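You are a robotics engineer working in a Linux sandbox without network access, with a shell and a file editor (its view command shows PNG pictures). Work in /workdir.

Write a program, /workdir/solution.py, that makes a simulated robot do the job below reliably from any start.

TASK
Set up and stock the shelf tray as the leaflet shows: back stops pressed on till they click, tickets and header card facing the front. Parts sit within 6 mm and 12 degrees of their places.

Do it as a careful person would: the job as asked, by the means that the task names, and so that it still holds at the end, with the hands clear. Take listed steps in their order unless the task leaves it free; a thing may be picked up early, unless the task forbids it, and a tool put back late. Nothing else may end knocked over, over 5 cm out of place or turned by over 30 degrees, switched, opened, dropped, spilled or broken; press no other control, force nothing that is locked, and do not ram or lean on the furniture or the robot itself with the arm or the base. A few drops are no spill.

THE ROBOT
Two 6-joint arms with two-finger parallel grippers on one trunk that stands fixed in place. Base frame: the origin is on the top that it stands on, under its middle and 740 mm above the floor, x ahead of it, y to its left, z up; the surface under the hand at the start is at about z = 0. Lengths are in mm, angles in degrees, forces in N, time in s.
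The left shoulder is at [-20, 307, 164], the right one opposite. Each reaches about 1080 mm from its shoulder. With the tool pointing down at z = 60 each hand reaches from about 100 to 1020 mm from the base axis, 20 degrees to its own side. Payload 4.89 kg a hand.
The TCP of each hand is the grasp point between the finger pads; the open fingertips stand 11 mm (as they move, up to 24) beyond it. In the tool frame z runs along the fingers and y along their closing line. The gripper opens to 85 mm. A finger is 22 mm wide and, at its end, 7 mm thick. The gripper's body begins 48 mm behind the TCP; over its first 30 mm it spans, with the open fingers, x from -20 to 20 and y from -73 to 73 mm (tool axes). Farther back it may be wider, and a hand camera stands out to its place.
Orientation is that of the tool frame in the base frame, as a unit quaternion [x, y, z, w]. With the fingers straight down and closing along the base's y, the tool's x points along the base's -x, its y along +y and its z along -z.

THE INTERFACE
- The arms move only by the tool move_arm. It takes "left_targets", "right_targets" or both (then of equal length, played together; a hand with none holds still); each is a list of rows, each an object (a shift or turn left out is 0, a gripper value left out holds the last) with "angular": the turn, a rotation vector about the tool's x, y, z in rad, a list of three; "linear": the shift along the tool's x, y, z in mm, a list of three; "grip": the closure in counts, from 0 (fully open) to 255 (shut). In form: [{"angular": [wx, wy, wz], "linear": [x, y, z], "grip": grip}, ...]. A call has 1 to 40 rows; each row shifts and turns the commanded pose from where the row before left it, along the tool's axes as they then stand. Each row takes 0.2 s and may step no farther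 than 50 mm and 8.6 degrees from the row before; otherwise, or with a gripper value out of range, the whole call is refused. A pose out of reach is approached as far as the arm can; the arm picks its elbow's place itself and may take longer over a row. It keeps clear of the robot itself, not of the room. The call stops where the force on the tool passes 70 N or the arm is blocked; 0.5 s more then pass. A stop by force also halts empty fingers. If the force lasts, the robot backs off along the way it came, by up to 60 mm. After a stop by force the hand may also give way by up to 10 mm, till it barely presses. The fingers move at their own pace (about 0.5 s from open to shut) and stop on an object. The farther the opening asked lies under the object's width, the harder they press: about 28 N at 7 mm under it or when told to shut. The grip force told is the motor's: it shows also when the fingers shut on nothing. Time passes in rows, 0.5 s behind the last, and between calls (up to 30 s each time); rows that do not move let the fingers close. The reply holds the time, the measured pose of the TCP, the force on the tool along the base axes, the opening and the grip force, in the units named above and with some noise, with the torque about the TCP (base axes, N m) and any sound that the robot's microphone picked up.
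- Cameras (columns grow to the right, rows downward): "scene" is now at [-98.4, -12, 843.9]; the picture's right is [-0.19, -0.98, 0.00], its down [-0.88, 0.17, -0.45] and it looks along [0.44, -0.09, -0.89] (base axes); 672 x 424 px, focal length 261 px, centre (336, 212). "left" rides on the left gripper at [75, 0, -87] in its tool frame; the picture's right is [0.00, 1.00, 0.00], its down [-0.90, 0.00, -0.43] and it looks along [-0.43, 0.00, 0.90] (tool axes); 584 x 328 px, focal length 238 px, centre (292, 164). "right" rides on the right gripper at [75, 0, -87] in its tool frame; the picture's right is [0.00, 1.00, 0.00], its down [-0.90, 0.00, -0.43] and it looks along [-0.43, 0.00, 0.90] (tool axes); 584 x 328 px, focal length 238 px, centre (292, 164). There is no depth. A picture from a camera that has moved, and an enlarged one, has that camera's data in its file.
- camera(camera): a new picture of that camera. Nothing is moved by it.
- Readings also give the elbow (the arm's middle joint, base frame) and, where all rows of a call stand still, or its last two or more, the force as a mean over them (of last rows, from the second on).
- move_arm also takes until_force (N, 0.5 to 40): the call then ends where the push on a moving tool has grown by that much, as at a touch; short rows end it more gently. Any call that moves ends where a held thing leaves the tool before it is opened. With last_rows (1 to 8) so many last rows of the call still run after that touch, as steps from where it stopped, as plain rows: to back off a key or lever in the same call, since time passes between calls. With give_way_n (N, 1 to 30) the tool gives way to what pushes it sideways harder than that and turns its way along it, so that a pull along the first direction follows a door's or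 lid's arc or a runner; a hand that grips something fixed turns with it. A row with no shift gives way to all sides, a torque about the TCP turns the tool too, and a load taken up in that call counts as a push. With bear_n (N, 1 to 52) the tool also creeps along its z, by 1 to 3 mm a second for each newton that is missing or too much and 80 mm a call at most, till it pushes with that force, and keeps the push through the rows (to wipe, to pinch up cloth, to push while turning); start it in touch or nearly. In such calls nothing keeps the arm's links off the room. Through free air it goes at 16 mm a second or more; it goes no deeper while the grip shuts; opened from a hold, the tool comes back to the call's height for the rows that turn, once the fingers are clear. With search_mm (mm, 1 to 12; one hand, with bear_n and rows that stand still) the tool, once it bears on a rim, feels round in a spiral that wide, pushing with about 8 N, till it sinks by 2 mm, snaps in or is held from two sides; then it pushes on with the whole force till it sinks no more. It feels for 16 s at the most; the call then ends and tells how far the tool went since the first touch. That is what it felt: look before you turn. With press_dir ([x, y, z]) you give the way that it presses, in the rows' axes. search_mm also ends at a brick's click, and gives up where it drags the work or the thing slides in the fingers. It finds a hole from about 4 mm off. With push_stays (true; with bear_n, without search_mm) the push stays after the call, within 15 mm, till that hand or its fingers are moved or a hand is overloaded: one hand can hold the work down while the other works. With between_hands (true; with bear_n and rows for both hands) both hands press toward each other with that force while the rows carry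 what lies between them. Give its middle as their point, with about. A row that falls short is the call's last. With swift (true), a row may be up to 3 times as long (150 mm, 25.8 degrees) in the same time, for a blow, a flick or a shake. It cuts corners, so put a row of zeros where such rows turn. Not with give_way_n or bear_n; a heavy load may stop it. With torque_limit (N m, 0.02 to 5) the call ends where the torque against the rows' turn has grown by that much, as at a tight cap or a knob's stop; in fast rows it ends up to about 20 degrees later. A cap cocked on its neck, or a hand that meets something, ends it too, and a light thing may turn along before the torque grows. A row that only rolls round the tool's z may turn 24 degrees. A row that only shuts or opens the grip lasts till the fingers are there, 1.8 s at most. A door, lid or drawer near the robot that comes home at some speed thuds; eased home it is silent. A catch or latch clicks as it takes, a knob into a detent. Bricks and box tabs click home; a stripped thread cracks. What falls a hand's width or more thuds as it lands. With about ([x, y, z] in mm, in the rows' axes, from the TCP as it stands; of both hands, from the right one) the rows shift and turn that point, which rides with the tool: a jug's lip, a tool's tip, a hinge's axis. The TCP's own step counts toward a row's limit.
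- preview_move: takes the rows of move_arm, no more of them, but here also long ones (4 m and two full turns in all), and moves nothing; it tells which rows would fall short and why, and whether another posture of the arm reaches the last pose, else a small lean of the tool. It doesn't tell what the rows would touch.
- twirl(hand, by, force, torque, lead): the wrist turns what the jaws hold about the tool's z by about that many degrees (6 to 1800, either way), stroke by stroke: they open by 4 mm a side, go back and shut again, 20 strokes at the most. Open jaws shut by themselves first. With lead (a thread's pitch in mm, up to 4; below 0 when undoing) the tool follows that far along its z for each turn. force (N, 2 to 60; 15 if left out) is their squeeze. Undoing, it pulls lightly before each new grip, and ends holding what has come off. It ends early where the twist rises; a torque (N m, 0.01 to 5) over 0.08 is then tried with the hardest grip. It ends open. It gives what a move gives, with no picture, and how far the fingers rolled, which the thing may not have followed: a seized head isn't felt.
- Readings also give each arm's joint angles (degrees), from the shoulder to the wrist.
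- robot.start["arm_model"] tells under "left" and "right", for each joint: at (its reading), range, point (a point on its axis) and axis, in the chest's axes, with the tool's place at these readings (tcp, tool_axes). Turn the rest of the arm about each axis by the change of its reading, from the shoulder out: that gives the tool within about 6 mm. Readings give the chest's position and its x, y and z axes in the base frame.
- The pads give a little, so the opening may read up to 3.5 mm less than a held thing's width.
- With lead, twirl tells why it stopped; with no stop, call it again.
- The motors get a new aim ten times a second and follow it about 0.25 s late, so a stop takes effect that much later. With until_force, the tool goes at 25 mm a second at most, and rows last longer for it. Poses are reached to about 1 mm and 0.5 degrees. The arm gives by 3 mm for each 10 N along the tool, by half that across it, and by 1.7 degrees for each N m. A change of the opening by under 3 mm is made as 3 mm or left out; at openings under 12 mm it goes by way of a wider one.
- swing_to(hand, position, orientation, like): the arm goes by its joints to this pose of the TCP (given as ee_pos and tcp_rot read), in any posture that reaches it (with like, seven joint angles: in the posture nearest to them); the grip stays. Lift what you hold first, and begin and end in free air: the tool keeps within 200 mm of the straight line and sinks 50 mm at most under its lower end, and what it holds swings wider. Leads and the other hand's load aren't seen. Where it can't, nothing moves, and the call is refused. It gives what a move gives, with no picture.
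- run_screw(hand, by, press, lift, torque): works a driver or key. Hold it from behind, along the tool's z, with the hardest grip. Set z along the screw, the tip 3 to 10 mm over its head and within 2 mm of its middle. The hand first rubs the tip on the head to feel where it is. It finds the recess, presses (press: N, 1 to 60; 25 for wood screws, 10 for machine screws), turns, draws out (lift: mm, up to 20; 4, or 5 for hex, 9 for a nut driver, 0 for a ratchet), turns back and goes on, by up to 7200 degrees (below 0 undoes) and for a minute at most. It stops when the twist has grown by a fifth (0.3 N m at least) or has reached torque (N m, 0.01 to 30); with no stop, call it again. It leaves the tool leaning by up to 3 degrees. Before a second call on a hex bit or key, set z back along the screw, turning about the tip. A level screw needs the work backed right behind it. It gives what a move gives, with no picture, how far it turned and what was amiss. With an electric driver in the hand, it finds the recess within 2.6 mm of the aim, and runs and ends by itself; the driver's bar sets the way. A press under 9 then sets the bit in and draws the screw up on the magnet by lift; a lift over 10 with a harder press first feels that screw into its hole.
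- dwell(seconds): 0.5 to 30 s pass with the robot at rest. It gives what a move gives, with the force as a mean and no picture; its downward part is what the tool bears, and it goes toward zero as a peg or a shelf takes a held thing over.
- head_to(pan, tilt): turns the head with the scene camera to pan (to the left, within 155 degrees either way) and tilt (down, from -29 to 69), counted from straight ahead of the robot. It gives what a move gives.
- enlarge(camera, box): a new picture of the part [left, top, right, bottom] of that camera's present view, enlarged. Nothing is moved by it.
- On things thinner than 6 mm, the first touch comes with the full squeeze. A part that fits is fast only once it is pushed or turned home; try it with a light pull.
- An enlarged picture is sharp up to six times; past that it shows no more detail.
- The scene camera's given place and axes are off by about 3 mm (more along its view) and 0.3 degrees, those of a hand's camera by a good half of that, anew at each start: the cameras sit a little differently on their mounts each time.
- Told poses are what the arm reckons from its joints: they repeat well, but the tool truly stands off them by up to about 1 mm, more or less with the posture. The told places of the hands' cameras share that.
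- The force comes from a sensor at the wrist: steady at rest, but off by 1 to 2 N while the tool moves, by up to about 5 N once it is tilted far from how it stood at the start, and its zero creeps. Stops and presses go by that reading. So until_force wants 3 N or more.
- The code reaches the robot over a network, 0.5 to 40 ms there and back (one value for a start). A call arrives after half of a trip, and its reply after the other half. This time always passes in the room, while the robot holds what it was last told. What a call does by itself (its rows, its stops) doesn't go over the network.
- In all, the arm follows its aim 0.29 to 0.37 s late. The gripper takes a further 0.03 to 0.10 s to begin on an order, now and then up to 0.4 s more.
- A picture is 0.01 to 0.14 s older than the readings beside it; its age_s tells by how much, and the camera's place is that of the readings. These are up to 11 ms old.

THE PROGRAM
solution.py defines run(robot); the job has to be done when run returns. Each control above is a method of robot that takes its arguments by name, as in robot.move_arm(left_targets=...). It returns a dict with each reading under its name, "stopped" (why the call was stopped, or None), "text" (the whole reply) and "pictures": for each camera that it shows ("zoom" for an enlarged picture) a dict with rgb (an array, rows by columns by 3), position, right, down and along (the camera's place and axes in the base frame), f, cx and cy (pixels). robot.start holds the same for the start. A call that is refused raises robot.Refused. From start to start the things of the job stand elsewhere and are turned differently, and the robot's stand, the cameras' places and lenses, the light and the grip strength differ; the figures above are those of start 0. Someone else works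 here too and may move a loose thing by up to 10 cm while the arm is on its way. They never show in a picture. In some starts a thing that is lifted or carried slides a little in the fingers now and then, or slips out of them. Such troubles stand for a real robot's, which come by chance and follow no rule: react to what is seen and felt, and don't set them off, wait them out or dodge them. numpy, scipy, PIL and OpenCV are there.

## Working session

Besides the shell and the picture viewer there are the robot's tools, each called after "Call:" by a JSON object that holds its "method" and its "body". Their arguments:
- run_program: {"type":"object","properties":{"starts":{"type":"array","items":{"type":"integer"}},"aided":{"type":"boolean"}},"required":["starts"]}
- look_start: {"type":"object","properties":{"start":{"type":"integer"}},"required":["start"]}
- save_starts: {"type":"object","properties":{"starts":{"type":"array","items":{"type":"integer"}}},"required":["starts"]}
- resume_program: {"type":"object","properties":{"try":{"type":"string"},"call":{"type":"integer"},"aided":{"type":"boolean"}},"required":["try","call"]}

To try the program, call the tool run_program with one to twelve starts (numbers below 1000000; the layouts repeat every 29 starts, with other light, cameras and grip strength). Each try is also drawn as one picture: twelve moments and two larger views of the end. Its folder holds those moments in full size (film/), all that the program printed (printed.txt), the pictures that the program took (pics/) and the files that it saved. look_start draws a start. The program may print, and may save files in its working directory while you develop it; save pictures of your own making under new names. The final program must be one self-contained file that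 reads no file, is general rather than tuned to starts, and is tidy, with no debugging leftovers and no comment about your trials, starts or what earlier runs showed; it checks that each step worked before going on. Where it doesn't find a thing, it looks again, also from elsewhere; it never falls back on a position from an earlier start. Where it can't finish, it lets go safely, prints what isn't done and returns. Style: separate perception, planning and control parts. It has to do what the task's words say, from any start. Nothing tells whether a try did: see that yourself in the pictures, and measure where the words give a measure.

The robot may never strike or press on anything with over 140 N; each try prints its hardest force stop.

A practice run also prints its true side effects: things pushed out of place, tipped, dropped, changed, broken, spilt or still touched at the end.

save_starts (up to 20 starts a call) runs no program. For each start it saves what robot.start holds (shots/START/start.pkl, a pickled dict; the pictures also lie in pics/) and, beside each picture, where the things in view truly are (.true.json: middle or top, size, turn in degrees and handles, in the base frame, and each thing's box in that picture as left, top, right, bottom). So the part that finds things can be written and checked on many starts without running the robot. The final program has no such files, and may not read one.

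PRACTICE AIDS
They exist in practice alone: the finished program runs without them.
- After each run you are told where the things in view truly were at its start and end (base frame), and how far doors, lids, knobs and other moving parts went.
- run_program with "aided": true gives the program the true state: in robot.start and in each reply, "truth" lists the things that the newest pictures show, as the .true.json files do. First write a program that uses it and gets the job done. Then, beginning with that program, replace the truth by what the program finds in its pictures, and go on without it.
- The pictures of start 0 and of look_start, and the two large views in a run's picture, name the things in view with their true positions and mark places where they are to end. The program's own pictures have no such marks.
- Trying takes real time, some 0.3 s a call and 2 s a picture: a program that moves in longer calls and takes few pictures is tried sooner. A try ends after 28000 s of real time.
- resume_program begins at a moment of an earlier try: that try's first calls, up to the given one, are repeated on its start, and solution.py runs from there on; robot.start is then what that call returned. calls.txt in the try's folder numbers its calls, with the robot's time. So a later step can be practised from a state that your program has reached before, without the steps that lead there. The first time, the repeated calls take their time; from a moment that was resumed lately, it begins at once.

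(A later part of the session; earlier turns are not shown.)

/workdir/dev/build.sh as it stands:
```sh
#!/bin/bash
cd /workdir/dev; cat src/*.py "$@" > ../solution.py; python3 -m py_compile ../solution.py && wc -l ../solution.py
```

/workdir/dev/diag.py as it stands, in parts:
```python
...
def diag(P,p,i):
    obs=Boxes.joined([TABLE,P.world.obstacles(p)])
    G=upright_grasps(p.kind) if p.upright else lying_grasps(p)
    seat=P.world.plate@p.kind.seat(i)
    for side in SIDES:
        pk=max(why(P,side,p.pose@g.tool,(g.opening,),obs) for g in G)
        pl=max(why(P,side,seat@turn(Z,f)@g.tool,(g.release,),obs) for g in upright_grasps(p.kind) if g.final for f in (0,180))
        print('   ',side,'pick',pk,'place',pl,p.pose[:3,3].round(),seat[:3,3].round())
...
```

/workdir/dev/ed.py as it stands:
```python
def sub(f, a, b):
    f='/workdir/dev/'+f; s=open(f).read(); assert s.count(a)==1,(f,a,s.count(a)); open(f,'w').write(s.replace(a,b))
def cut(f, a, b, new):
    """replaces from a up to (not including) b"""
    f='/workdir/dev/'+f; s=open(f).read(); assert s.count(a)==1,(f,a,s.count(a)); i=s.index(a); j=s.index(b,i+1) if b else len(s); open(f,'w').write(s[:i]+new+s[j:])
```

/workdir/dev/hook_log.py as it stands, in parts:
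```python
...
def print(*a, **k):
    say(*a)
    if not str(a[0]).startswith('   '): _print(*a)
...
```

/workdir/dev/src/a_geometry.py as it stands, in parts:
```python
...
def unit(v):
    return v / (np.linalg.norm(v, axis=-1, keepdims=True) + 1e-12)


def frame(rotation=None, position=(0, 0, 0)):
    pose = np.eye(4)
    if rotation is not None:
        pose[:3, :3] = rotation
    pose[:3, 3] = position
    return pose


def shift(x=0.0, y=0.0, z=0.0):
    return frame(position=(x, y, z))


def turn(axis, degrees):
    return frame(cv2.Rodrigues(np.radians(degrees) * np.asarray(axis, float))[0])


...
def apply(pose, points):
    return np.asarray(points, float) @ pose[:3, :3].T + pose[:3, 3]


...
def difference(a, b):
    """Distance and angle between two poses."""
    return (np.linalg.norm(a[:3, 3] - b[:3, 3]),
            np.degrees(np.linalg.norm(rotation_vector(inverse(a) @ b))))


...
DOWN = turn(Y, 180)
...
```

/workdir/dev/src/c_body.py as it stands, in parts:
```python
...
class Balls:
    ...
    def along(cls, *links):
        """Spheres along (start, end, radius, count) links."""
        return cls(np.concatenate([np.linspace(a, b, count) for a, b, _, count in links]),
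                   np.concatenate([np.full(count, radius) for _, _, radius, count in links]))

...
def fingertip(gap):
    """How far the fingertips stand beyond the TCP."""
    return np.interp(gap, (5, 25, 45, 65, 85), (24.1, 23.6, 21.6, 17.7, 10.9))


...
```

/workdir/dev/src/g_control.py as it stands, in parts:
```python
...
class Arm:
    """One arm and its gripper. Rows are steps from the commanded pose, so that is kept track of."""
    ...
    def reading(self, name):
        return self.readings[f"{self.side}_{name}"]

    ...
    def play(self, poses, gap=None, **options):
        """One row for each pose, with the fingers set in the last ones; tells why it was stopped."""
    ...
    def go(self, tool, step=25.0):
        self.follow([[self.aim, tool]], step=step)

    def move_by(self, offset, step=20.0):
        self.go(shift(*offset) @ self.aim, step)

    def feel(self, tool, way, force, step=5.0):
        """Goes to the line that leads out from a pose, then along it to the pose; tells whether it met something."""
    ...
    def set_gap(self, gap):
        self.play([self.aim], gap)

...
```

```bash
cd /workdir/dev; cat hook_probe.py; cat hook_drop.py; tail -3 ../runs/036_start154/calls.txt | cut -c1-200; sed -n 1,60p src/c_body.py
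```

```text
def run(robot):
    arm = Arm(robot, "left", dict(robot.start))
    t0 = arm.tool
    part = shift(123.9, 333.6, 36) @ turn(Z, 48.6)
    grasp = inverse(part) @ t0
    base = base_of("left") * (1, 1, 0)
    out = unit((part[:3, 3] - base) * (1, 1, 0))
    arm.move_by(6 * Z, 5)
    for yaw, radii in ((0, (108, 114, 120, 128, 138)), (-20, (102, 108, 116, 126)), (-40, (108, 116, 126)), (20, (108, 116, 126, 140)), (40, (116, 126, 140))):
        for r in radii:
            pose = shift(*(base + r * out)) @ shift(z=42) @ turn(Z, 48.6 + yaw)
            tool = pose @ grasp
            ps = [Posture.reaching("left", shift(z=up) @ tool) for up in (0, 100)]
            if None in ps or min(own_slack(p, gripper(44)) for p in ps) < 0:
                print(yaw, r, "skipped"); continue
            arm.go(tool, 10)
            met = arm.feel(shift(z=100) @ tool, -Z, 4, 3)
            now = arm.tool @ inverse(grasp); pan = np.radians(arm.posture.joints[0])
            d = (now[:3, 3] - base) * (1, -1, 1)
            print(yaw, r, "met" if met else "free", "top z %.1f" % (now[2, 3] + 36), "ahead %.0f aside %.0f" % (d[0] * np.cos(pan) + d[1] * np.sin(pan), -d[0] * np.sin(pan) + d[1] * np.cos(pan)),
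                  arm.posture.joints.round(), arm.reading("force"), arm.reading("torque"), arm.gap)
            arm.go(tool, 10)

NAMES={'back stop':(STOP,'orange'),'lane divider':(DIVIDER,'grey'),'front fence':(FENCE,'grey'),'mini liner carton':(CARTON,'purple'),'cotton swab carton':(CARTON,'green'),'fabric plaster carton':(CARTON,'red'),'header card':(HEADER,'teal'),**{c+' price ticket':(TICKET,c) for c in COLOURS}}
def MAIN(job):
    job.survey()
    for side in SIDES: job.calibrate(side)
    w=job.world;spy=job.arms['left'].robot;rng=np.random.default_rng(int(abs(spy.start['left_ee_pos'][0])*10))
    parts=list(w.loose_parts)
    for p in parts: p.doubtful=False
    order=[p for k,n in ((TICKET,2),(DIVIDER,1),(FENCE,1),(CARTON,2),(STOP,1),(HEADER,1),(TICKET,3),(DIVIDER,4)) for p in ([q for q in parts if q.kind is k][:n] if n<3 else [q for q in parts if q.kind is k][-1:])]
    for p in order:
        try:
            slot=next(q for q in PLATE.slots if q.kind is p.kind and q.colour==p.colour)
            c=job.planner().plan(p,slot,0)
            if not c: continue
            job.pick(c);arm=job.arms[c.pick.side];hold=arm.hold
            legs=job.planner().route(arm.posture,Posture.reaching(arm.side,shift(z=130)@c.put.tool),arm.hand,job.arms[other(arm.side)].posture,OPEN_HAND)
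            if not legs: legs=[[arm.aim,shift(z=70)@arm.aim]]
            poses=[arm.aim]
            for leg in legs: poses+=paced([poses[-1]]+leg[1:],40.)
            poses=poses[1:][:rng.integers(3,11)]
            arm.hold=None;arm.play(poses,hold.grasp.width+9);arm.settle()
            p.pose=arm.tool@hold.pose;place=p.position.copy();say('== DROP',w.kit.index(p),p.name,place.round())
            sides=sorted(SIDES,key=lambda side:side!=arm.side)
            n0=spy.n;views=[]
            for side in sides:
                if len(views)<2: views+=job.look_from(side,place,220,(0,120,240))
            job.cameras.take('scene',Boxes.spanning(centred(400,400,0)).at(shift(*place[:2])).corners())
            others=[q.position for q in w.things if q.kind is p.kind]
            T=[t for e in LOG[n0:] if e['truth'] for t in e['truth'] if NAMES.get(t['name'])==(p.kind,p.colour) and all(np.linalg.norm(t['centre']-o)>14 for o in others)]
            if not T: say('   not seen');continue
            t=min(T,key=lambda t:np.linalg.norm(t['centre'][:2]-place[:2]));say('   truth',t['centre'],t['yaw'],t['tilt']);_print(p.name,t['centre'],t['tilt'])
            pose=shift(*t['centre'])@turn(Z,t['yaw'])@turn(X,t['tilt']);n1=spy.n;views=[]
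            p.pose,p.found=pose,True
            for side in sides:
                if len(views)<2: views+=job.look_from(side,p.position,170,(60,180,300),p.boxes.grown(20).corners())
            EVENTS.append(dict(part=w.kit.index(p),place=place,n0=n0,n1=n1,n2=spy.n,truth=t))
            pickle.dump(EVENTS,open('events.pkl','wb'))
        except Setback as e:
            print('SETBACK',e)
            for arm in job.arms.values():
                arm.hold=None
                with contextlib.suppress(Setback): arm.set_gap(min(arm.gap+8,85));arm.move_by(60*Z)
399 1112.4 s enlarge
400 1118.7 s move_arm
401 1118.7 s enlarge


# =====================================================================================
# THE ROBOT'S BODY. The left arm mirrors the right one; joints are the six that move.
# =====================================================================================

SIDES = ("left", "right")
MIRROR = np.diag([1.0, -1.0, 1.0, 1.0])
SHOULDER = np.array([60.0, -420.0, 164.0])
UPPER_ARM, FOREARM, WRIST_OFFSET, WRIST, HAND = 425.0, 392.0, 134.0, 100.0, 242.0
JOINT_RANGES = np.array([(-170, 170), (-95, 112), (2, 164), (-66, 273), (-170, 170), (-175, 175)])
OPEN = 85.2
CAMERA_MOUNT = frame(np.array([(0, 1, 0), (-0.9027, 0, -0.4302), (-0.4302, 0, 0.9027)]).T, (75, 0, -87.5))


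def other(side):
    return SIDES[side == "left"]


def mirrored(side, pose):
    return MIRROR @ pose @ MIRROR if side == "left" else pose


def base_of(side):
    return mirrored(side, frame(position=SHOULDER))[:3, 3]


class Balls:
    """A set of spheres."""

    def __init__(self, centres, radii):
        self.centres, self.radii = centres, radii

    @classmethod
    def along(cls, *links):
        """Spheres along (start, end, radius, count) links."""
        return cls(np.concatenate([np.linspace(a, b, count) for a, b, _, count in links]),
                   np.concatenate([np.full(count, radius) for _, _, radius, count in links]))

    @classmethod
    def joined(cls, sets):
        return cls(np.concatenate([s.centres for s in sets]), np.concatenate([s.radii for s in sets]))

    def __getitem__(self, rows):
        return Balls(self.centres[rows], self.radii[rows])

    def clearance(self, other):
        if isinstance(other, Boxes):
            return (other.distance(self.centres) - self.radii).min()
        return (np.linalg.norm(self.centres[:, None] - other.centres, axis=2)
                - self.radii[:, None] - other.radii).min()

    def hide(self, points, eye, margin=0.0):
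        """Which points cannot be seen from the eye."""
        lengths = np.linalg.norm(points - eye, axis=1)
        depths = np.clip(unit(points - eye) @ (self.centres - eye).T, 0, lengths[:, None])
        return (((self.centres - eye) ** 2).sum(1) - depths ** 2 < (self.radii + margin) ** 2).any(1)


MAST = Balls.along(((-15, 0, 94), (-175, 0, 820), 20, 30))
```

View /workdir/runs/036_start154/film.png

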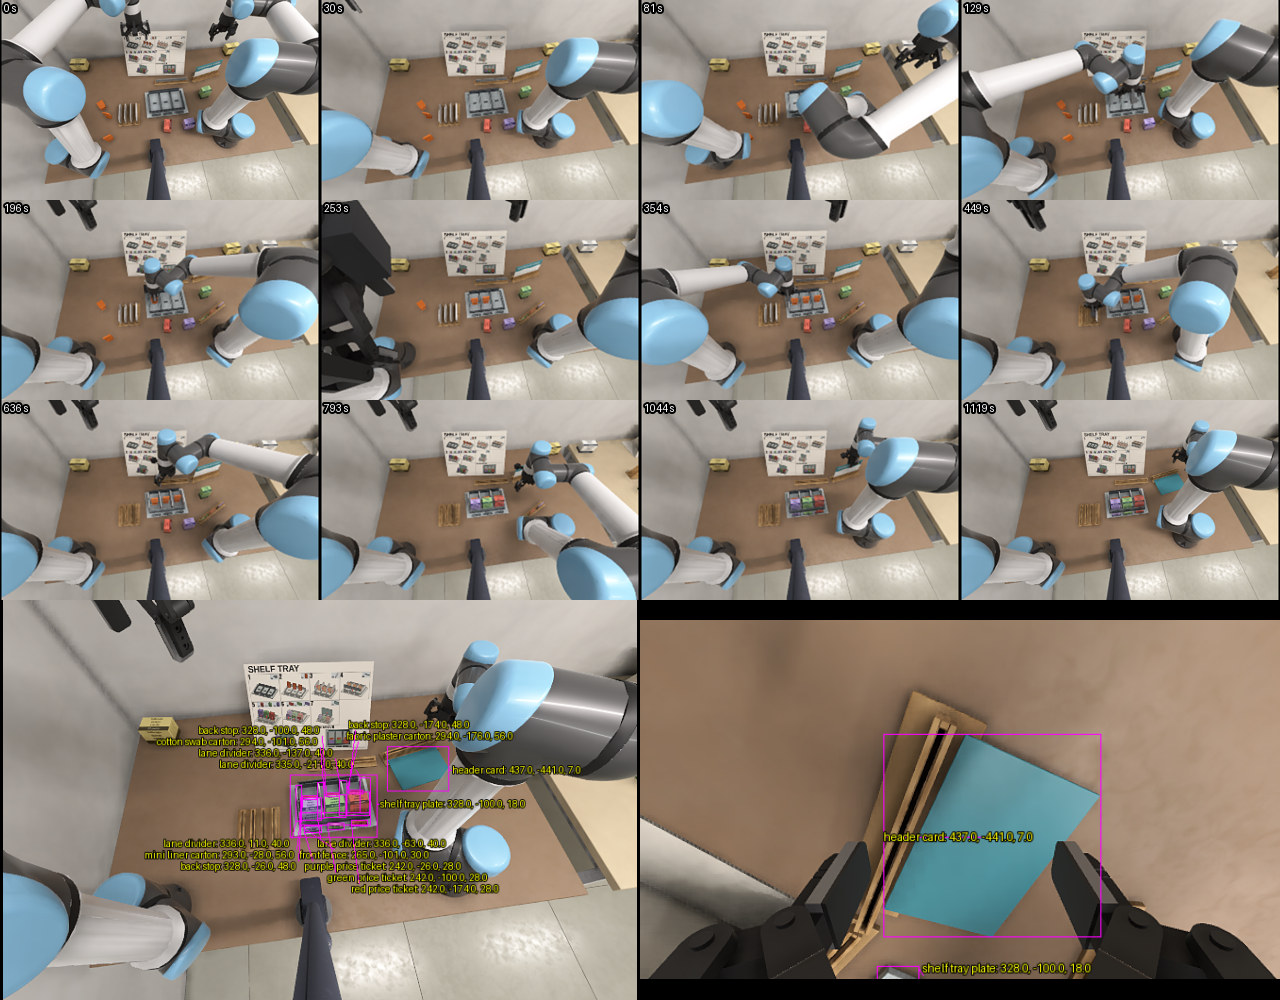

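```bash
cd /workdir/dev; cat > hook_probe.py <<'E'


def run(robot):
    st = dict(robot.start)
    st.update(robot.dwell(seconds=0.5))
    arm = Arm(robot, "right", st)
    def show(t): print(t, arm.tool[:3, 3].round(1), arm.reading("force"), arm.reading("torque"), arm.gap, arm.reading("grasp_force"))
    def truth():
        r = robot.camera(camera="right"); print([(t["centre"], t["yaw"], t["tilt"]) for t in r.get("truth", []) if "header" in t["name"]])
    c = np.array([437., -441, 0]); al = np.array([np.cos(np.radians(-79)), np.sin(np.radians(-79)), 0]); up = np.array([al[1], -al[0], 0])
    corner = c + 65 * up + 100 * al; b = unit(-up - al)
    p = corner + 14 * b
    x = -b; z = -Z; R = np.column_stack([x, np.cross(z, x), z])
    if difference(frame(R), frame(arm.tool[:3, :3]))[1] > 90: R = R @ np.diag([-1, -1, 1.])
    tool = frame(R, p + fingertip(50) * Z)
    arm.go(shift(z=100) @ tool); arm.set_gap(64); show("over"); truth()
    arm.feel(shift(z=8) @ tool, Z, 6); show("near")
    arm.feel(shift(z=-6) @ tool, Z, 4, 1.5); show("ground")
    arm.go(shift(z=fingertip(50) - fingertip(64) + 0.6) @ arm.aim); show("set")
    for g in (55, 51, 48, 45):
        arm.set_gap(g); show("gap")
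        if arm.reading("grasp_force") > 6: break
    truth()
    arm.move_by(30 * Z, 5); show("lift"); truth()
    arm.move_by(100 * Z, 15); show("lift"); truth()
E
./build.sh hook_probe.py; grep -n "def fingertip" -A22 src/c_body.py
```

```text
2510 ../solution.py
131:def fingertip(gap):
132-    """How far the fingertips stand beyond the TCP."""
133-    return np.interp(gap, (5, 25, 45, 65, 85), (24.1, 23.6, 21.6, 17.7, 10.9))
134-
135-
136-@functools.lru_cache(maxsize=None)
137-def gripper(gap):
138-    """The gripper's boxes in the tool's frame."""
139-    tip, inner = fingertip(gap), gap / 2
140-    spans = [(-20, 20, -42, 42, -103, -49), (-35, 35, -35, 35, -140, -103),
141-             (-55, -31, -15, 15, -120, -84), (30, 98, -14, 14, -118, -82)]
142-    for half, near, far, back, front in ((11, inner, inner + 7, tip - 37.5, tip),
143-                                         (8, inner + 5, inner + 13.5, tip - 37.5, tip - 6.5),
144-                                         (14, inner + 5, inner + 22, tip - 45, tip - 26),
145-                                         (14, inner + 5, inner + 33, tip - 62, tip - 38),
146-                                         (18, 20, 63 + gap / 8.5, -85, tip - 60)):
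147-        spans += [(-half, half, s * near, s * far, back, front) for s in (-1, 1)]
148-    return Boxes.spanning(*spans)
149-
150-
151-OPEN_HAND = gripper(OPEN)
```

Call:
{"method": "resume_program", "body": {"try": "036_start154", "call": 401, "aided": true}}

```text
start 154: the program ran to its end; ended at 1142 s after 16 calls; force stops 0; side effects: none; picture: runs/038_start154/film.png
truly, at the start (base frame, mm): shelf tray plate middle [328.0, -100.0, 18.0], turned -90.0 degrees; lane divider middle [272.0, 95.0, 36.0], turned -2.0 degrees; lane divider middle [273.0, 129.0, 36.0], turned -2.0 degrees; lane divider middle [274.0, 163.0, 36.0], turned -2.0 degrees; lane divider middle [276.0, 197.0, 36.0], turned -2.0 degrees; front fence middle [493.0, -166.0, 26.0], turned -92.0 degrees; header card middle [513.0, -424.0, 73.0], turned -77.0 degrees; mini liner carton middle [147.0, -207.0, 44.0], turned -85.0 degrees; cotton swab carton middle [348.0, -366.0, 44.0], turned -80.0 degrees; fabric plaster carton middle [150.0, -83.0, 44.0], turned -13.0 degrees; back stop middle [131.0, 264.0, 36.0], turned -69.0 degrees; back stop middle [274.0, 276.0, 36.0], turned -112.0 degrees; back stop middle [366.0, 330.0, 8.0], turned 121.0 degrees; card holder middle [513.0, -424.0, 20.0], turned -77.0 degrees; shelf tray leaflet middle [663.0, -72.0, 133.0], turned -96.0 degrees; ticket card box middle [723.0, -700.0, 38.0], turned -86.0 degrees
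truly, at the end (base frame, mm): shelf tray plate middle [328.0, -100.0, 18.0], turned -90.0 degrees; lane divider middle [335.0, -211.0, 40.0], turned 0.0 degrees; lane divider middle [336.0, -137.0, 40.0], turned 0.0 degrees; lane divider middle [336.0, -63.0, 40.0], turned 0.0 degrees; lane divider middle [336.0, 11.0, 40.0], turned 0.0 degrees; front fence middle [265.0, -101.0, 30.0], turned -90.0 degrees; header card middle [437.0, -438.0, 7.0], turned -78.0 degrees; mini liner carton middle [293.0, -28.0, 56.0], turned -91.0 degrees; purple price ticket middle [242.0, -26.0, 28.0], turned -90.0 degrees; cotton swab carton middle [294.0, -101.0, 56.0], turned -90.0 degrees; green price ticket middle [242.0, -100.0, 28.0], turned -90.0 degrees; fabric plaster carton middle [294.0, -176.0, 56.0], turned -90.0 degrees; red price ticket middle [242.0, -174.0, 28.0], turned -90.0 degrees; back stop middle [328.0, -100.0, 48.0], turned -90.0 degrees; back stop middle [328.0, -26.0, 48.0], turned -90.0 degrees; back stop middle [328.0, -174.0, 48.0], turned 90.0 degrees
over [ 400.1 -540.5  121. ] [0.4, -0.1, 0.1] [0.02, 0.06, 0.01] 64.4 0.1
[([437.0, -441.0, 7.0], -79.0, 94)]
near [ 399.9 -540.4   28.1] [0.4, -0.1, 0.1] [0.01, 0.05, 0.02] 64.4 0.0
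ground [ 399.8 -540.4   18.1] [0.8, -0.5, 0.7] [0.04, 0.09, -0.01] 64.4 0.0
set [ 399.7 -540.6   20.8] [0.6, -0.2, 0.1] [0.02, 0.05, -0.02] 64.4 0.1
gap [ 399.7 -540.6   20.8] [0.7, -0.5, -0.2] [0.08, 0.08, -0.01] 55.2 0.0
gap [ 399.7 -540.7   21. ] [0.9, -0.2, 0.4] [0.01, 0.12, -0.02] 50.4 0.0
gap [ 399.5 -540.5   21.1] [0.2, 0.2, 1.4] [0.0, 0.07, -0.01] 48.4 0.0
gap [ 399.5 -540.5   21.6] [0.4, -0.3, 2.2] [0.0, 0.04, -0.04] 44.4 0.4
[([437.0, -439.0, 7.0], -78.0, 94)]
lift [ 400.  -540.4   51. ] [0.5, 0.0, -0.5] [0.0, 0.08, -0.02] 44.4 0.2
[([437.0, -438.0, 7.0], -78.0, 94)]
lift [ 399.9 -540.   151.3] [0.1, -0.2, -0.1] [0.04, 0.04, -0.02] 44.4 0.1
[([437.0, -438.0, 7.0], -78.0, 94)]
```

```bash
cd /workdir/dev; cat > hook_probe.py <<'E'


def run(robot):
    st = dict(robot.start)
    st.update(robot.dwell(seconds=0.5))
    arm = Arm(robot, "right", st)
    def show(t):
        r = robot.camera(camera="right")
        print(t, arm.tool[:3, 3].round(1), arm.reading("force"), arm.gap, arm.reading("grasp_force"), [(t["centre"], t["yaw"], t["tilt"]) for t in r.get("truth", []) if "header" in t["name"] or "card holder" in t["name"]])
    gap = 26
    hinge = shift(513, -424, 8) @ turn(Z, -77) @ shift(y=-7.4)
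    flip = frame()
    def tool(phi, slack):
        pin = apply(shift(y=-4 * np.sin(np.radians(phi))) @ turn(X, -phi), (0, -130 + slack, 1.9))
        theta = np.interp(phi, (5, 95), (13, -35))
        return hinge @ shift(*pin) @ turn(X, theta) @ DOWN @ shift(0, gap / 2, -fingertip(gap)) @ flip
    if difference(tool(0, 0), arm.tool)[1] > 90: flip = turn(Z, 180)
    phi0 = -3.5
    t0 = tool(phi0, -15)
    arm.go(shift(z=100) @ t0); arm.set_gap(gap); show("over")
    arm.feel(shift(z=8) @ t0, Z, 6)
    met = arm.feel(shift(z=-4) @ t0, Z, 4, 1.0); show(f"ground {met}")
    dz = (arm.tool - t0)[2, 3] + 0.8; print("dz", dz)
    hinge = shift(z=dz) @ hinge
    arm.go(tool(phi0, -15)); show("set")
    met = arm.feel(tool(phi0, 3), -hinge[:3, 1], 4, 1.0); show(f"push {met}")
    hinge = hinge @ shift(y=(arm.tool - tool(phi0, 0))[:3, 3] @ hinge[:3, 1])
    for a, b in ((phi0, 10), (10, 30), (30, 60), (60, 85), (85, 95)):
        arm.play([tool(phi, np.interp(phi, (phi0, 10), (0.5, 1.5))) for phi in np.linspace(a, b, int((b - a) / 2.5) + 2)[1:]]); show(f"arc {b}")
    arm.play([tool(95, -2)]); show("unpin")
    card = hinge @ shift(y=-4) @ turn(X, -8) @ shift(z=65)
    grasp = card @ shift(z=65 - 28 + fingertip(4)) @ DOWN @ flip
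    arm.play([shift(*(-8 * hinge[:3, 1])) @ arm.aim]); show("shift")
    arm.go(grasp, 4); show("down")
    arm.set_gap(0); show("shut")
    arm.move_by(40 * Z, 8); show("lift")
E
./build.sh hook_probe.py; grep -n "^DOWN\|^FLIPS" src/*.py
```

```text
2521 ../solution.py
src/a_geometry.py:78:DOWN = turn(Y, 180)
src/a_geometry.py:79:FLIPS = (frame(), turn(Z, 180), turn(X, 180), turn(Y, 180))     # the turns that a box doesn't show
```

Call:
{"method": "resume_program", "body": {"try": "036_start154", "call": 401, "aided": true}}

```text
start 154: the program ran to its end; ended at 1156 s after 31 calls; force stops 0; side effects: none; picture: runs/039_start154/film.png
truly, at the start (base frame, mm): shelf tray plate middle [328.0, -100.0, 18.0], turned -90.0 degrees; lane divider middle [272.0, 95.0, 36.0], turned -2.0 degrees; lane divider middle [273.0, 129.0, 36.0], turned -2.0 degrees; lane divider middle [274.0, 163.0, 36.0], turned -2.0 degrees; lane divider middle [276.0, 197.0, 36.0], turned -2.0 degrees; front fence middle [493.0, -166.0, 26.0], turned -92.0 degrees; header card middle [513.0, -424.0, 73.0], turned -77.0 degrees; mini liner carton middle [147.0, -207.0, 44.0], turned -85.0 degrees; cotton swab carton middle [348.0, -366.0, 44.0], turned -80.0 degrees; fabric plaster carton middle [150.0, -83.0, 44.0], turned -13.0 degrees; back stop middle [131.0, 264.0, 36.0], turned -69.0 degrees; back stop middle [274.0, 276.0, 36.0], turned -112.0 degrees; back stop middle [366.0, 330.0, 8.0], turned 121.0 degrees; card holder middle [513.0, -424.0, 20.0], turned -77.0 degrees; shelf tray leaflet middle [663.0, -72.0, 133.0], turned -96.0 degrees; ticket card box middle [723.0, -700.0, 38.0], turned -86.0 degrees
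truly, at the end (base frame, mm): shelf tray plate middle [328.0, -100.0, 18.0], turned -90.0 degrees; lane divider middle [335.0, -211.0, 40.0], turned 0.0 degrees; lane divider middle [336.0, -137.0, 40.0], turned 0.0 degrees; lane divider middle [336.0, -63.0, 40.0], turned 0.0 degrees; lane divider middle [336.0, 11.0, 40.0], turned 0.0 degrees; front fence middle [265.0, -101.0, 30.0], turned -90.0 degrees; header card middle [443.0, -439.0, 7.0], turned -77.0 degrees; mini liner carton middle [293.0, -28.0, 56.0], turned -91.0 degrees; purple price ticket middle [242.0, -26.0, 28.0], turned -90.0 degrees; cotton swab carton middle [294.0, -101.0, 56.0], turned -90.0 degrees; green price ticket middle [242.0, -100.0, 28.0], turned -90.0 degrees; fabric plaster carton middle [294.0, -176.0, 56.0], turned -90.0 degrees; red price ticket middle [242.0, -174.0, 28.0], turned -90.0 degrees; back stop middle [328.0, -100.0, 48.0], turned -90.0 degrees; back stop middle [328.0, -26.0, 48.0], turned -90.0 degrees; back stop middle [328.0, -174.0, 48.0], turned 90.0 degrees
over [ 372.1 -456.4  126.8] [0.4, -1.1, 0.1] 26.0 0.2 [([437.0, -441.0, 7.0], -79.0, 94)]
ground True [ 371.5 -457.2   27. ] [0.4, -1.2, 1.4] 26.0 0.0 [([437.0, -441.0, 7.0], -79.0, 94)]
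dz 0.9335218866294313
set [ 371.5 -457.1   28.1] [0.1, -1.1, 1.0] 26.0 0.0 [([437.0, -441.0, 7.0], -79.0, 94)]
push False [ 388.  -453.2   29.1] [-0.4, -0.9, 0.7] 26.0 0.6 [([443.0, -439.0, 7.0], -77.0, 94)]
arc 10 [ 390.3 -452.7   58.9] [0.1, -0.6, 0.3] 26.0 0.1 [([443.0, -439.0, 7.0], -77.0, 94)]
arc 30 [ 409.6 -447.9   98.2] [0.2, -0.3, -0.2] 26.0 0.1 [([443.0, -439.0, 7.0], -77.0, 94)]
arc 60 [ 460.6 -435.7  139.9] [1.1, 0.1, -0.3] 26.0 0.1 [([443.0, -439.0, 7.0], -77.0, 94)]
arc 85 [ 515.1 -423.8  150.5] [1.2, 0.8, -1.0] 26.0 0.0 [([443.0, -439.0, 7.0], -77.0, 94)]
arc 95 [ 538.9 -418.2  147.9] [1.8, 1.3, -1.0] 26.0 0.1 [([443.0, -439.0, 7.0], -77.0, 94)]
unpin [ 538.5 -418.3  151.7] [1.8, 1.3, -1.3] 26.0 0.2 [([443.0, -439.0, 7.0], -77.0, 94)]
shift [ 531.1 -419.1  151.5] [2.2, 1.3, -0.9] 26.0 0.2 [([443.0, -439.0, 7.0], -77.0, 94)]
down [ 519.  -422.1  133.3] [0.9, 0.0, 0.1] 26.0 0.1 [([443.0, -439.0, 7.0], -77.0, 94)]
shut [ 519.1 -422.1  133.3] [0.7, -0.2, 0.0] 0.0 25.2 [([443.0, -439.0, 7.0], -77.0, 94)]
lift [ 519.7 -422.2  173.7] [0.7, 0.1, -0.5] 0.0 25.1 [([443.0, -439.0, 7.0], -77.0, 94)]
```

```bash
cd /workdir/dev; python3 - <<'E'
from ed import *
cut('hook_probe.py',"    t0 = tool(phi0, -15)","    for a, b in",'''    n = hinge[:3, 1]
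    t0 = along(n, -15) @ tool(phi0, 0)
    arm.go(shift(z=100) @ t0); arm.set_gap(gap)
    arm.feel(shift(z=8) @ t0, Z, 6)
    met = arm.feel(shift(z=-4) @ t0, Z, 4, 1.0); show(f"ground {met}")
    dz = (arm.tool - t0)[2, 3] + 0.3; print("dz", dz)
    hinge = shift(z=dz) @ hinge
    arm.go(along(n, -15) @ tool(phi0, 0)); show("set")
    met = arm.feel(along(n, 9) @ tool(phi0, 0), -n, 4, 1.0); show(f"push {met}")
    hinge = hinge @ shift(y=(arm.tool - tool(phi0, 0))[:3, 3] @ n)
''')
E
./build.sh hook_probe.py; sed -n 14,30p hook_probe.py
```

```text
2522 ../solution.py
        pin = apply(shift(y=-4 * np.sin(np.radians(phi))) @ turn(X, -phi), (0, -130 + slack, 1.9))
        theta = np.interp(phi, (5, 95), (13, -35))
        return hinge @ shift(*pin) @ turn(X, theta) @ DOWN @ shift(0, gap / 2, -fingertip(gap)) @ flip
    if difference(tool(0, 0), arm.tool)[1] > 90: flip = turn(Z, 180)
    phi0 = -3.5
    n = hinge[:3, 1]
    t0 = along(n, -15) @ tool(phi0, 0)
    arm.go(shift(z=100) @ t0); arm.set_gap(gap)
    arm.feel(shift(z=8) @ t0, Z, 6)
    met = arm.feel(shift(z=-4) @ t0, Z, 4, 1.0); show(f"ground {met}")
    dz = (arm.tool - t0)[2, 3] + 0.3; print("dz", dz)
    hinge = shift(z=dz) @ hinge
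    arm.go(along(n, -15) @ tool(phi0, 0)); show("set")
    met = arm.feel(along(n, 9) @ tool(phi0, 0), -n, 4, 1.0); show(f"push {met}")
    hinge = hinge @ shift(y=(arm.tool - tool(phi0, 0))[:3, 3] @ n)
    for a, b in ((phi0, 10), (10, 30), (30, 60), (60, 85), (85, 95)):
        arm.play([tool(phi, np.interp(phi, (phi0, 10), (0.5, 1.5))) for phi in np.linspace(a, b, int((b - a) / 2.5) + 2)[1:]]); show(f"arc {b}")
```

Call:
{"method": "resume_program", "body": {"try": "036_start154", "call": 401, "aided": true}}

```text
start 154: the program ran to its end; ended at 1154 s after 30 calls; force stops 0; side effects: none; picture: runs/040_start154/film.png
truly, at the start (base frame, mm): shelf tray plate middle [328.0, -100.0, 18.0], turned -90.0 degrees; lane divider middle [272.0, 95.0, 36.0], turned -2.0 degrees; lane divider middle [273.0, 129.0, 36.0], turned -2.0 degrees; lane divider middle [274.0, 163.0, 36.0], turned -2.0 degrees; lane divider middle [276.0, 197.0, 36.0], turned -2.0 degrees; front fence middle [493.0, -166.0, 26.0], turned -92.0 degrees; header card middle [513.0, -424.0, 73.0], turned -77.0 degrees; mini liner carton middle [147.0, -207.0, 44.0], turned -85.0 degrees; cotton swab carton middle [348.0, -366.0, 44.0], turned -80.0 degrees; fabric plaster carton middle [150.0, -83.0, 44.0], turned -13.0 degrees; back stop middle [131.0, 264.0, 36.0], turned -69.0 degrees; back stop middle [274.0, 276.0, 36.0], turned -112.0 degrees; back stop middle [366.0, 330.0, 8.0], turned 121.0 degrees; card holder middle [513.0, -424.0, 20.0], turned -77.0 degrees; shelf tray leaflet middle [663.0, -72.0, 133.0], turned -96.0 degrees; ticket card box middle [723.0, -700.0, 38.0], turned -86.0 degrees
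truly, at the end (base frame, mm): shelf tray plate middle [328.0, -100.0, 18.0], turned -90.0 degrees; lane divider middle [335.0, -211.0, 40.0], turned 0.0 degrees; lane divider middle [336.0, -137.0, 40.0], turned 0.0 degrees; lane divider middle [336.0, -63.0, 40.0], turned 0.0 degrees; lane divider middle [336.0, 11.0, 40.0], turned 0.0 degrees; front fence middle [265.0, -101.0, 30.0], turned -90.0 degrees; header card middle [437.0, -441.0, 7.0], turned -79.0 degrees; mini liner carton middle [293.0, -28.0, 56.0], turned -91.0 degrees; purple price ticket middle [242.0, -26.0, 28.0], turned -90.0 degrees; cotton swab carton middle [294.0, -101.0, 56.0], turned -90.0 degrees; green price ticket middle [242.0, -100.0, 28.0], turned -90.0 degrees; fabric plaster carton middle [294.0, -176.0, 56.0], turned -90.0 degrees; red price ticket middle [242.0, -174.0, 28.0], turned -90.0 degrees; back stop middle [328.0, -100.0, 48.0], turned -90.0 degrees; back stop middle [328.0, -26.0, 48.0], turned -90.0 degrees; back stop middle [328.0, -174.0, 48.0], turned 90.0 degrees
ground True [ 371.8 -457.3   27.2] [0.6, -1.1, 1.3] 26.0 0.0 [([437.0, -441.0, 7.0], -79.0, 94)]
dz -0.2822062063934226
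set [ 371.8 -457.2   27.2] [0.6, -0.8, 1.0] 26.0 0.1 [([437.0, -441.0, 7.0], -79.0, 94)]
push True [ 379.  -454.9   27.4] [-0.1, -1.0, 0.9] 26.0 0.0 [([437.0, -441.0, 7.0], -79.0, 94)]
arc 10 [ 382.3 -454.1   57.3] [0.2, -0.7, 0.0] 26.0 0.0 [([437.0, -441.0, 7.0], -79.0, 94)]
arc 30 [ 401.  -449.8   96.6] [0.4, -0.3, -0.4] 26.0 0.0 [([437.0, -441.0, 7.0], -79.0, 94)]
arc 60 [ 452.8 -437.6  138.2] [0.8, 0.3, -0.4] 26.0 0.0 [([437.0, -441.0, 7.0], -79.0, 94)]
arc 85 [ 507.4 -424.9  149.2] [1.4, 0.9, -0.5] 26.0 0.0 [([437.0, -441.0, 7.0], -79.0, 94)]
arc 95 [ 530.3 -419.9  147.3] [1.6, 1.0, -0.9] 26.0 0.0 [([437.0, -441.0, 7.0], -79.0, 94)]
unpin [ 530.4 -420.   150.2] [2.2, 1.1, -1.2] 26.0 0.1 [([437.0, -441.0, 7.0], -79.0, 94)]
shift [ 522.8 -420.9  149.9] [2.6, 1.3, -1.0] 26.0 0.1 [([437.0, -441.0, 7.0], -79.0, 94)]
down [ 511.6 -424.   132.7] [0.7, -0.3, 0.4] 26.0 0.0 [([437.0, -441.0, 7.0], -79.0, 94)]
shut [ 511.6 -424.   132.7] [0.9, -0.1, 0.3] 0.0 25.4 [([437.0, -441.0, 7.0], -79.0, 94)]
lift [ 511.3 -423.8  171.9] [0.4, -0.3, -0.1] 0.0 25.5 [([437.0, -441.0, 7.0], -79.0, 94)]
```

```bash
cd /workdir/dev; python3 - <<'E'
from ed import *
sub('hook_probe.py',"[2, 3] + 0.3; print","[2, 3] + 0.8; print")
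sub('hook_probe.py',"""    met = arm.feel(along(n, 9) @ tool(phi0, 0), -n, 4, 1.0); show(f"push {met}")""","""    arm.go(along(n, 2) @ tool(phi0, 0), 3); show("push")
    arm.go(along(n, 4) @ tool(phi0, 0), 3); show("push")
    arm.go(along(n, 6) @ tool(phi0, 0), 3); show("push")""")
E
./build.sh hook_probe.py
```

```text
2524 ../solution.py
```

Call:
{"method": "resume_program", "body": {"try": "036_start154", "call": 401, "aided": true}}

```text
start 154: the program ran to its end; ended at 1156 s after 34 calls; force stops 0; side effects: none; picture: runs/041_start154/film.png
truly, at the start (base frame, mm): shelf tray plate middle [328.0, -100.0, 18.0], turned -90.0 degrees; lane divider middle [272.0, 95.0, 36.0], turned -2.0 degrees; lane divider middle [273.0, 129.0, 36.0], turned -2.0 degrees; lane divider middle [274.0, 163.0, 36.0], turned -2.0 degrees; lane divider middle [276.0, 197.0, 36.0], turned -2.0 degrees; front fence middle [493.0, -166.0, 26.0], turned -92.0 degrees; header card middle [513.0, -424.0, 73.0], turned -77.0 degrees; mini liner carton middle [147.0, -207.0, 44.0], turned -85.0 degrees; cotton swab carton middle [348.0, -366.0, 44.0], turned -80.0 degrees; fabric plaster carton middle [150.0, -83.0, 44.0], turned -13.0 degrees; back stop middle [131.0, 264.0, 36.0], turned -69.0 degrees; back stop middle [274.0, 276.0, 36.0], turned -112.0 degrees; back stop middle [366.0, 330.0, 8.0], turned 121.0 degrees; card holder middle [513.0, -424.0, 20.0], turned -77.0 degrees; shelf tray leaflet middle [663.0, -72.0, 133.0], turned -96.0 degrees; ticket card box middle [723.0, -700.0, 38.0], turned -86.0 degrees
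truly, at the end (base frame, mm): shelf tray plate middle [328.0, -100.0, 18.0], turned -90.0 degrees; lane divider middle [335.0, -211.0, 40.0], turned 0.0 degrees; lane divider middle [336.0, -137.0, 40.0], turned 0.0 degrees; lane divider middle [336.0, -63.0, 40.0], turned 0.0 degrees; lane divider middle [336.0, 11.0, 40.0], turned 0.0 degrees; front fence middle [265.0, -101.0, 30.0], turned -90.0 degrees; header card middle [448.0, -437.0, 7.0], turned -77.0 degrees; mini liner carton middle [293.0, -28.0, 56.0], turned -91.0 degrees; purple price ticket middle [242.0, -26.0, 28.0], turned -90.0 degrees; cotton swab carton middle [294.0, -101.0, 56.0], turned -90.0 degrees; green price ticket middle [242.0, -100.0, 28.0], turned -90.0 degrees; fabric plaster carton middle [294.0, -176.0, 56.0], turned -90.0 degrees; red price ticket middle [242.0, -174.0, 28.0], turned -90.0 degrees; back stop middle [328.0, -100.0, 48.0], turned -90.0 degrees; back stop middle [328.0, -26.0, 48.0], turned -90.0 degrees; back stop middle [328.0, -174.0, 48.0], turned 90.0 degrees
ground True [ 371.7 -457.    27.2] [0.6, -0.8, 1.2] 26.0 0.0 [([437.0, -441.0, 7.0], -79.0, 94)]
dz 0.21779379360657747
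set [ 371.4 -456.8   28.3] [0.4, -0.6, 0.5] 26.0 0.0 [([437.0, -441.0, 7.0], -79.0, 94)]
push [ 388.  -452.8   27.9] [-0.7, -0.9, 0.7] 26.0 0.1 [([443.0, -439.0, 7.0], -77.0, 94)]
push [ 390.2 -452.9   27.9] [-0.5, -0.9, 0.5] 26.0 0.2 [([445.0, -438.0, 7.0], -77.0, 94)]
push [ 392.9 -452.    28. ] [-0.8, -1.2, 0.6] 26.0 0.8 [([448.0, -437.0, 7.0], -77.0, 94)]
arc 10 [ 396.8 -451.    57.8] [0.0, -0.6, 0.3] 26.0 0.0 [([448.0, -437.0, 7.0], -77.0, 94)]
arc 30 [ 415.3 -446.6   97. ] [0.2, -0.4, -0.4] 26.0 0.1 [([448.0, -437.0, 7.0], -77.0, 94)]
arc 60 [ 466.  -434.3  138.8] [0.8, 0.0, -0.9] 26.0 0.1 [([448.0, -437.0, 7.0], -77.0, 94)]
arc 85 [ 521.  -420.9  149.7] [1.7, 0.6, -0.6] 26.0 0.1 [([448.0, -437.0, 7.0], -77.0, 94)]
arc 95 [ 544.1 -416.   147. ] [1.8, 0.8, -0.6] 26.0 0.0 [([448.0, -437.0, 7.0], -77.0, 94)]
unpin [ 544.5 -415.8  150.8] [2.0, 1.2, -1.3] 26.0 0.1 [([448.0, -437.0, 7.0], -77.0, 94)]
shift [ 536.5 -418.2  150.9] [2.1, 1.2, -0.9] 26.0 0.0 [([448.0, -437.0, 7.0], -77.0, 94)]
down [ 524.9 -420.1  133.1] [0.7, 0.2, 0.0] 26.0 0.1 [([448.0, -437.0, 7.0], -77.0, 94)]
shut [ 524.9 -420.1  133. ] [1.0, 0.3, 0.0] 0.0 25.6 [([448.0, -437.0, 7.0], -77.0, 94)]
lift [ 525.4 -420.3  172.7] [0.9, 0.1, -0.3] 0.0 25.2 [([448.0, -437.0, 7.0], -77.0, 94)]
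```

```bash
cd /workdir/dev; python3 - <<'E'
from ed import *
sub('hook_probe.py',"""pin = apply(shift(y=-4 * np.sin(np.radians(phi))) @""","""pin = apply(shift(y=np.interp(phi - phi0, (0, 3, 12, 45), (0, 4, 9, 15)) - 4 * np.sin(np.radians(phi))) @""")
sub('hook_probe.py',"    phi0 = -3.5\n","")
sub('hook_probe.py',"    flip = frame()\n","    flip = frame(); phi0 = -3.5\n")
sub('hook_probe.py',"""    arm.go(along(n, 4) @ tool(phi0, 0), 3); show("push")
    arm.go(along(n, 6) @ tool(phi0, 0), 3); show("push")""","")
sub('hook_probe.py',"((phi0, 10), (10, 30),","((phi0, 0), (0, 10), (10, 30),")
sub('hook_probe.py',"int((b - a) / 2.5) + 2","int((b - a) / (0.6 if a < 0 else 1.5)) + 2")
sub('hook_probe.py',"card = hinge @ shift(y=-4)","card = hinge @ shift(y=15-4)")
E
./build.sh hook_probe.py
```

```text
2522 ../solution.py
```

Call:
{"method": "resume_program", "body": {"try": "036_start154", "call": 401, "aided": true}}

```text
start 154: the program ran to its end; ended at 1160 s after 32 calls; force stops 0; side effects: none; picture: runs/042_start154/film.png
truly, at the start (base frame, mm): shelf tray plate middle [328.0, -100.0, 18.0], turned -90.0 degrees; lane divider middle [272.0, 95.0, 36.0], turned -2.0 degrees; lane divider middle [273.0, 129.0, 36.0], turned -2.0 degrees; lane divider middle [274.0, 163.0, 36.0], turned -2.0 degrees; lane divider middle [276.0, 197.0, 36.0], turned -2.0 degrees; front fence middle [493.0, -166.0, 26.0], turned -92.0 degrees; header card middle [513.0, -424.0, 73.0], turned -77.0 degrees; mini liner carton middle [147.0, -207.0, 44.0], turned -85.0 degrees; cotton swab carton middle [348.0, -366.0, 44.0], turned -80.0 degrees; fabric plaster carton middle [150.0, -83.0, 44.0], turned -13.0 degrees; back stop middle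 [131.0, 264.0, 36.0], turned -69.0 degrees; back stop middle [274.0, 276.0, 36.0], turned -112.0 degrees; back stop middle [366.0, 330.0, 8.0], turned 121.0 degrees; card holder middle [513.0, -424.0, 20.0], turned -77.0 degrees; shelf tray leaflet middle [663.0, -72.0, 133.0], turned -96.0 degrees; ticket card box middle [723.0, -700.0, 38.0], turned -86.0 degrees
truly, at the end (base frame, mm): shelf tray plate middle [328.0, -100.0, 18.0], turned -90.0 degrees; lane divider middle [335.0, -211.0, 40.0], turned 0.0 degrees; lane divider middle [336.0, -137.0, 40.0], turned 0.0 degrees; lane divider middle [336.0, -63.0, 40.0], turned 0.0 degrees; lane divider middle [336.0, 11.0, 40.0], turned 0.0 degrees; front fence middle [265.0, -101.0, 30.0], turned -90.0 degrees; header card middle [445.0, -438.0, 7.0], turned -77.0 degrees; mini liner carton middle [293.0, -28.0, 56.0], turned -91.0 degrees; purple price ticket middle [242.0, -26.0, 28.0], turned -90.0 degrees; cotton swab carton middle [294.0, -101.0, 56.0], turned -90.0 degrees; green price ticket middle [242.0, -100.0, 28.0], turned -90.0 degrees; fabric plaster carton middle [294.0, -176.0, 56.0], turned -90.0 degrees; red price ticket middle [242.0, -174.0, 28.0], turned -90.0 degrees; back stop middle [328.0, -100.0, 48.0], turned -90.0 degrees; back stop middle [328.0, -26.0, 48.0], turned -90.0 degrees; back stop middle [328.0, -174.0, 48.0], turned 90.0 degrees
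ground True [ 371.8 -457.3   27.2] [0.6, -1.1, 1.3] 26.0 0.0 [([437.0, -441.0, 7.0], -79.0, 94)]
dz 0.21779379360657747
set [ 371.5 -457.1   28.4] [0.2, -0.7, 0.6] 26.0 0.0 [([437.0, -441.0, 7.0], -79.0, 94)]
push [ 388.4 -453.3   27.9] [-0.7, -1.0, 0.6] 26.0 0.2 [([444.0, -439.0, 7.0], -77.0, 94)]
arc 0 [ 392.5 -451.6   35.1] [-0.1, -0.7, 0.8] 26.0 0.1 [([445.0, -438.0, 7.0], -77.0, 94)]
arc 10 [ 401.  -449.4   57.7] [-0.2, -0.7, -0.1] 26.0 0.1 [([445.0, -438.0, 7.0], -77.0, 94)]
arc 30 [ 423.4 -444.8   97. ] [0.4, -0.5, 0.1] 26.0 0.1 [([445.0, -438.0, 7.0], -77.0, 94)]
arc 60 [ 475.7 -432.1  138.1] [0.6, 0.1, -0.3] 26.0 0.1 [([445.0, -438.0, 7.0], -77.0, 94)]
arc 85 [ 531.3 -419.8  149.6] [1.6, 1.1, -0.6] 26.0 0.0 [([445.0, -438.0, 7.0], -77.0, 94)]
arc 95 [ 554.  -414.5  146.8] [1.6, 1.2, -0.8] 26.0 0.1 [([445.0, -438.0, 7.0], -77.0, 94)]
unpin [ 553.9 -414.3  150.5] [2.0, 1.1, -1.0] 26.0 0.1 [([445.0, -438.0, 7.0], -77.0, 94)]
shift [ 546.9 -415.5  151. ] [2.0, 1.4, -0.7] 26.0 0.2 [([445.0, -438.0, 7.0], -77.0, 94)]
down [ 535.  -418.9  132.5] [0.7, 0.3, -0.1] 26.0 0.0 [([445.0, -438.0, 7.0], -77.0, 94)]
shut [ 535.  -418.8  132.5] [0.9, 0.3, -0.2] 0.0 26.0 [([445.0, -438.0, 7.0], -77.0, 94)]
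lift [ 534.5 -418.8  172.4] [0.6, -0.1, -0.7] 0.0 25.4 [([445.0, -438.0, 7.0], -77.0, 94)]
```

```bash
cd /workdir; cat dev/build.sh; ls dev dev/src; wc -l dev/src/*; diff -r dev/src dev/snap/v037 && echo same
```

```text
#!/bin/bash
cd /workdir/dev; cat src/*.py "$@" > ../solution.py; python3 -m py_compile ../solution.py && wc -l ../solution.py
dev:
allfeas.sh
build.sh
c1.py
c2.py
c3.py
cal.py
colours.pkl
d1.py
d2.py
diag.py
dims.py
e1.py
e2.py
e3.py
e4.py
e5.py
e6.py
e7.py
ed.py
errs.py
f3.py
faces.py
faces2.py
fallen.py
feas.py
hook_drop.py
hook_log.py
hook_probe.py
hook_probe2.py
hook_truth.py
hook_x.py
insp.py
insp_show.py
j1.py
judge.py
lib.py
m1.py
m2.py
m3.py
old
ortho.py
p.sh
pl.py
pr.py
r1.py
r2.py
r3.py
r4.py
r5.py
s1.py
s2.py
s3.py
sh1.py
sh2.py
show.py
snap
src
sum.py
t14.py
t16.py
t17.py
t2.py
t3.py
t4.py
t5.py
t6.py
t7.py
t_plate.py
top.py
tr.sh
tt.py
v1.py
v2.py
why.py
worlds.pkl
xlib.py

dev/src:
a_geometry.py
b_kit.py
b_world.py
c_body.py
d_look.py
e_fit.py
e_stock.py
e_track.py
f_grasp.py
f_plan.py
g_control.py
h_job.py
   178 dev/src/a_geometry.py
   121 dev/src/b_kit.py
    99 dev/src/b_world.py
   151 dev/src/c_body.py
   342 dev/src/d_look.py
   159 dev/src/e_fit.py
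    82 dev/src/e_stock.py
   160 dev/src/e_track.py
   137 dev/src/f_grasp.py
   429 dev/src/f_plan.py
   180 dev/src/g_control.py
   447 dev/src/h_job.py
  2485 total
same
```

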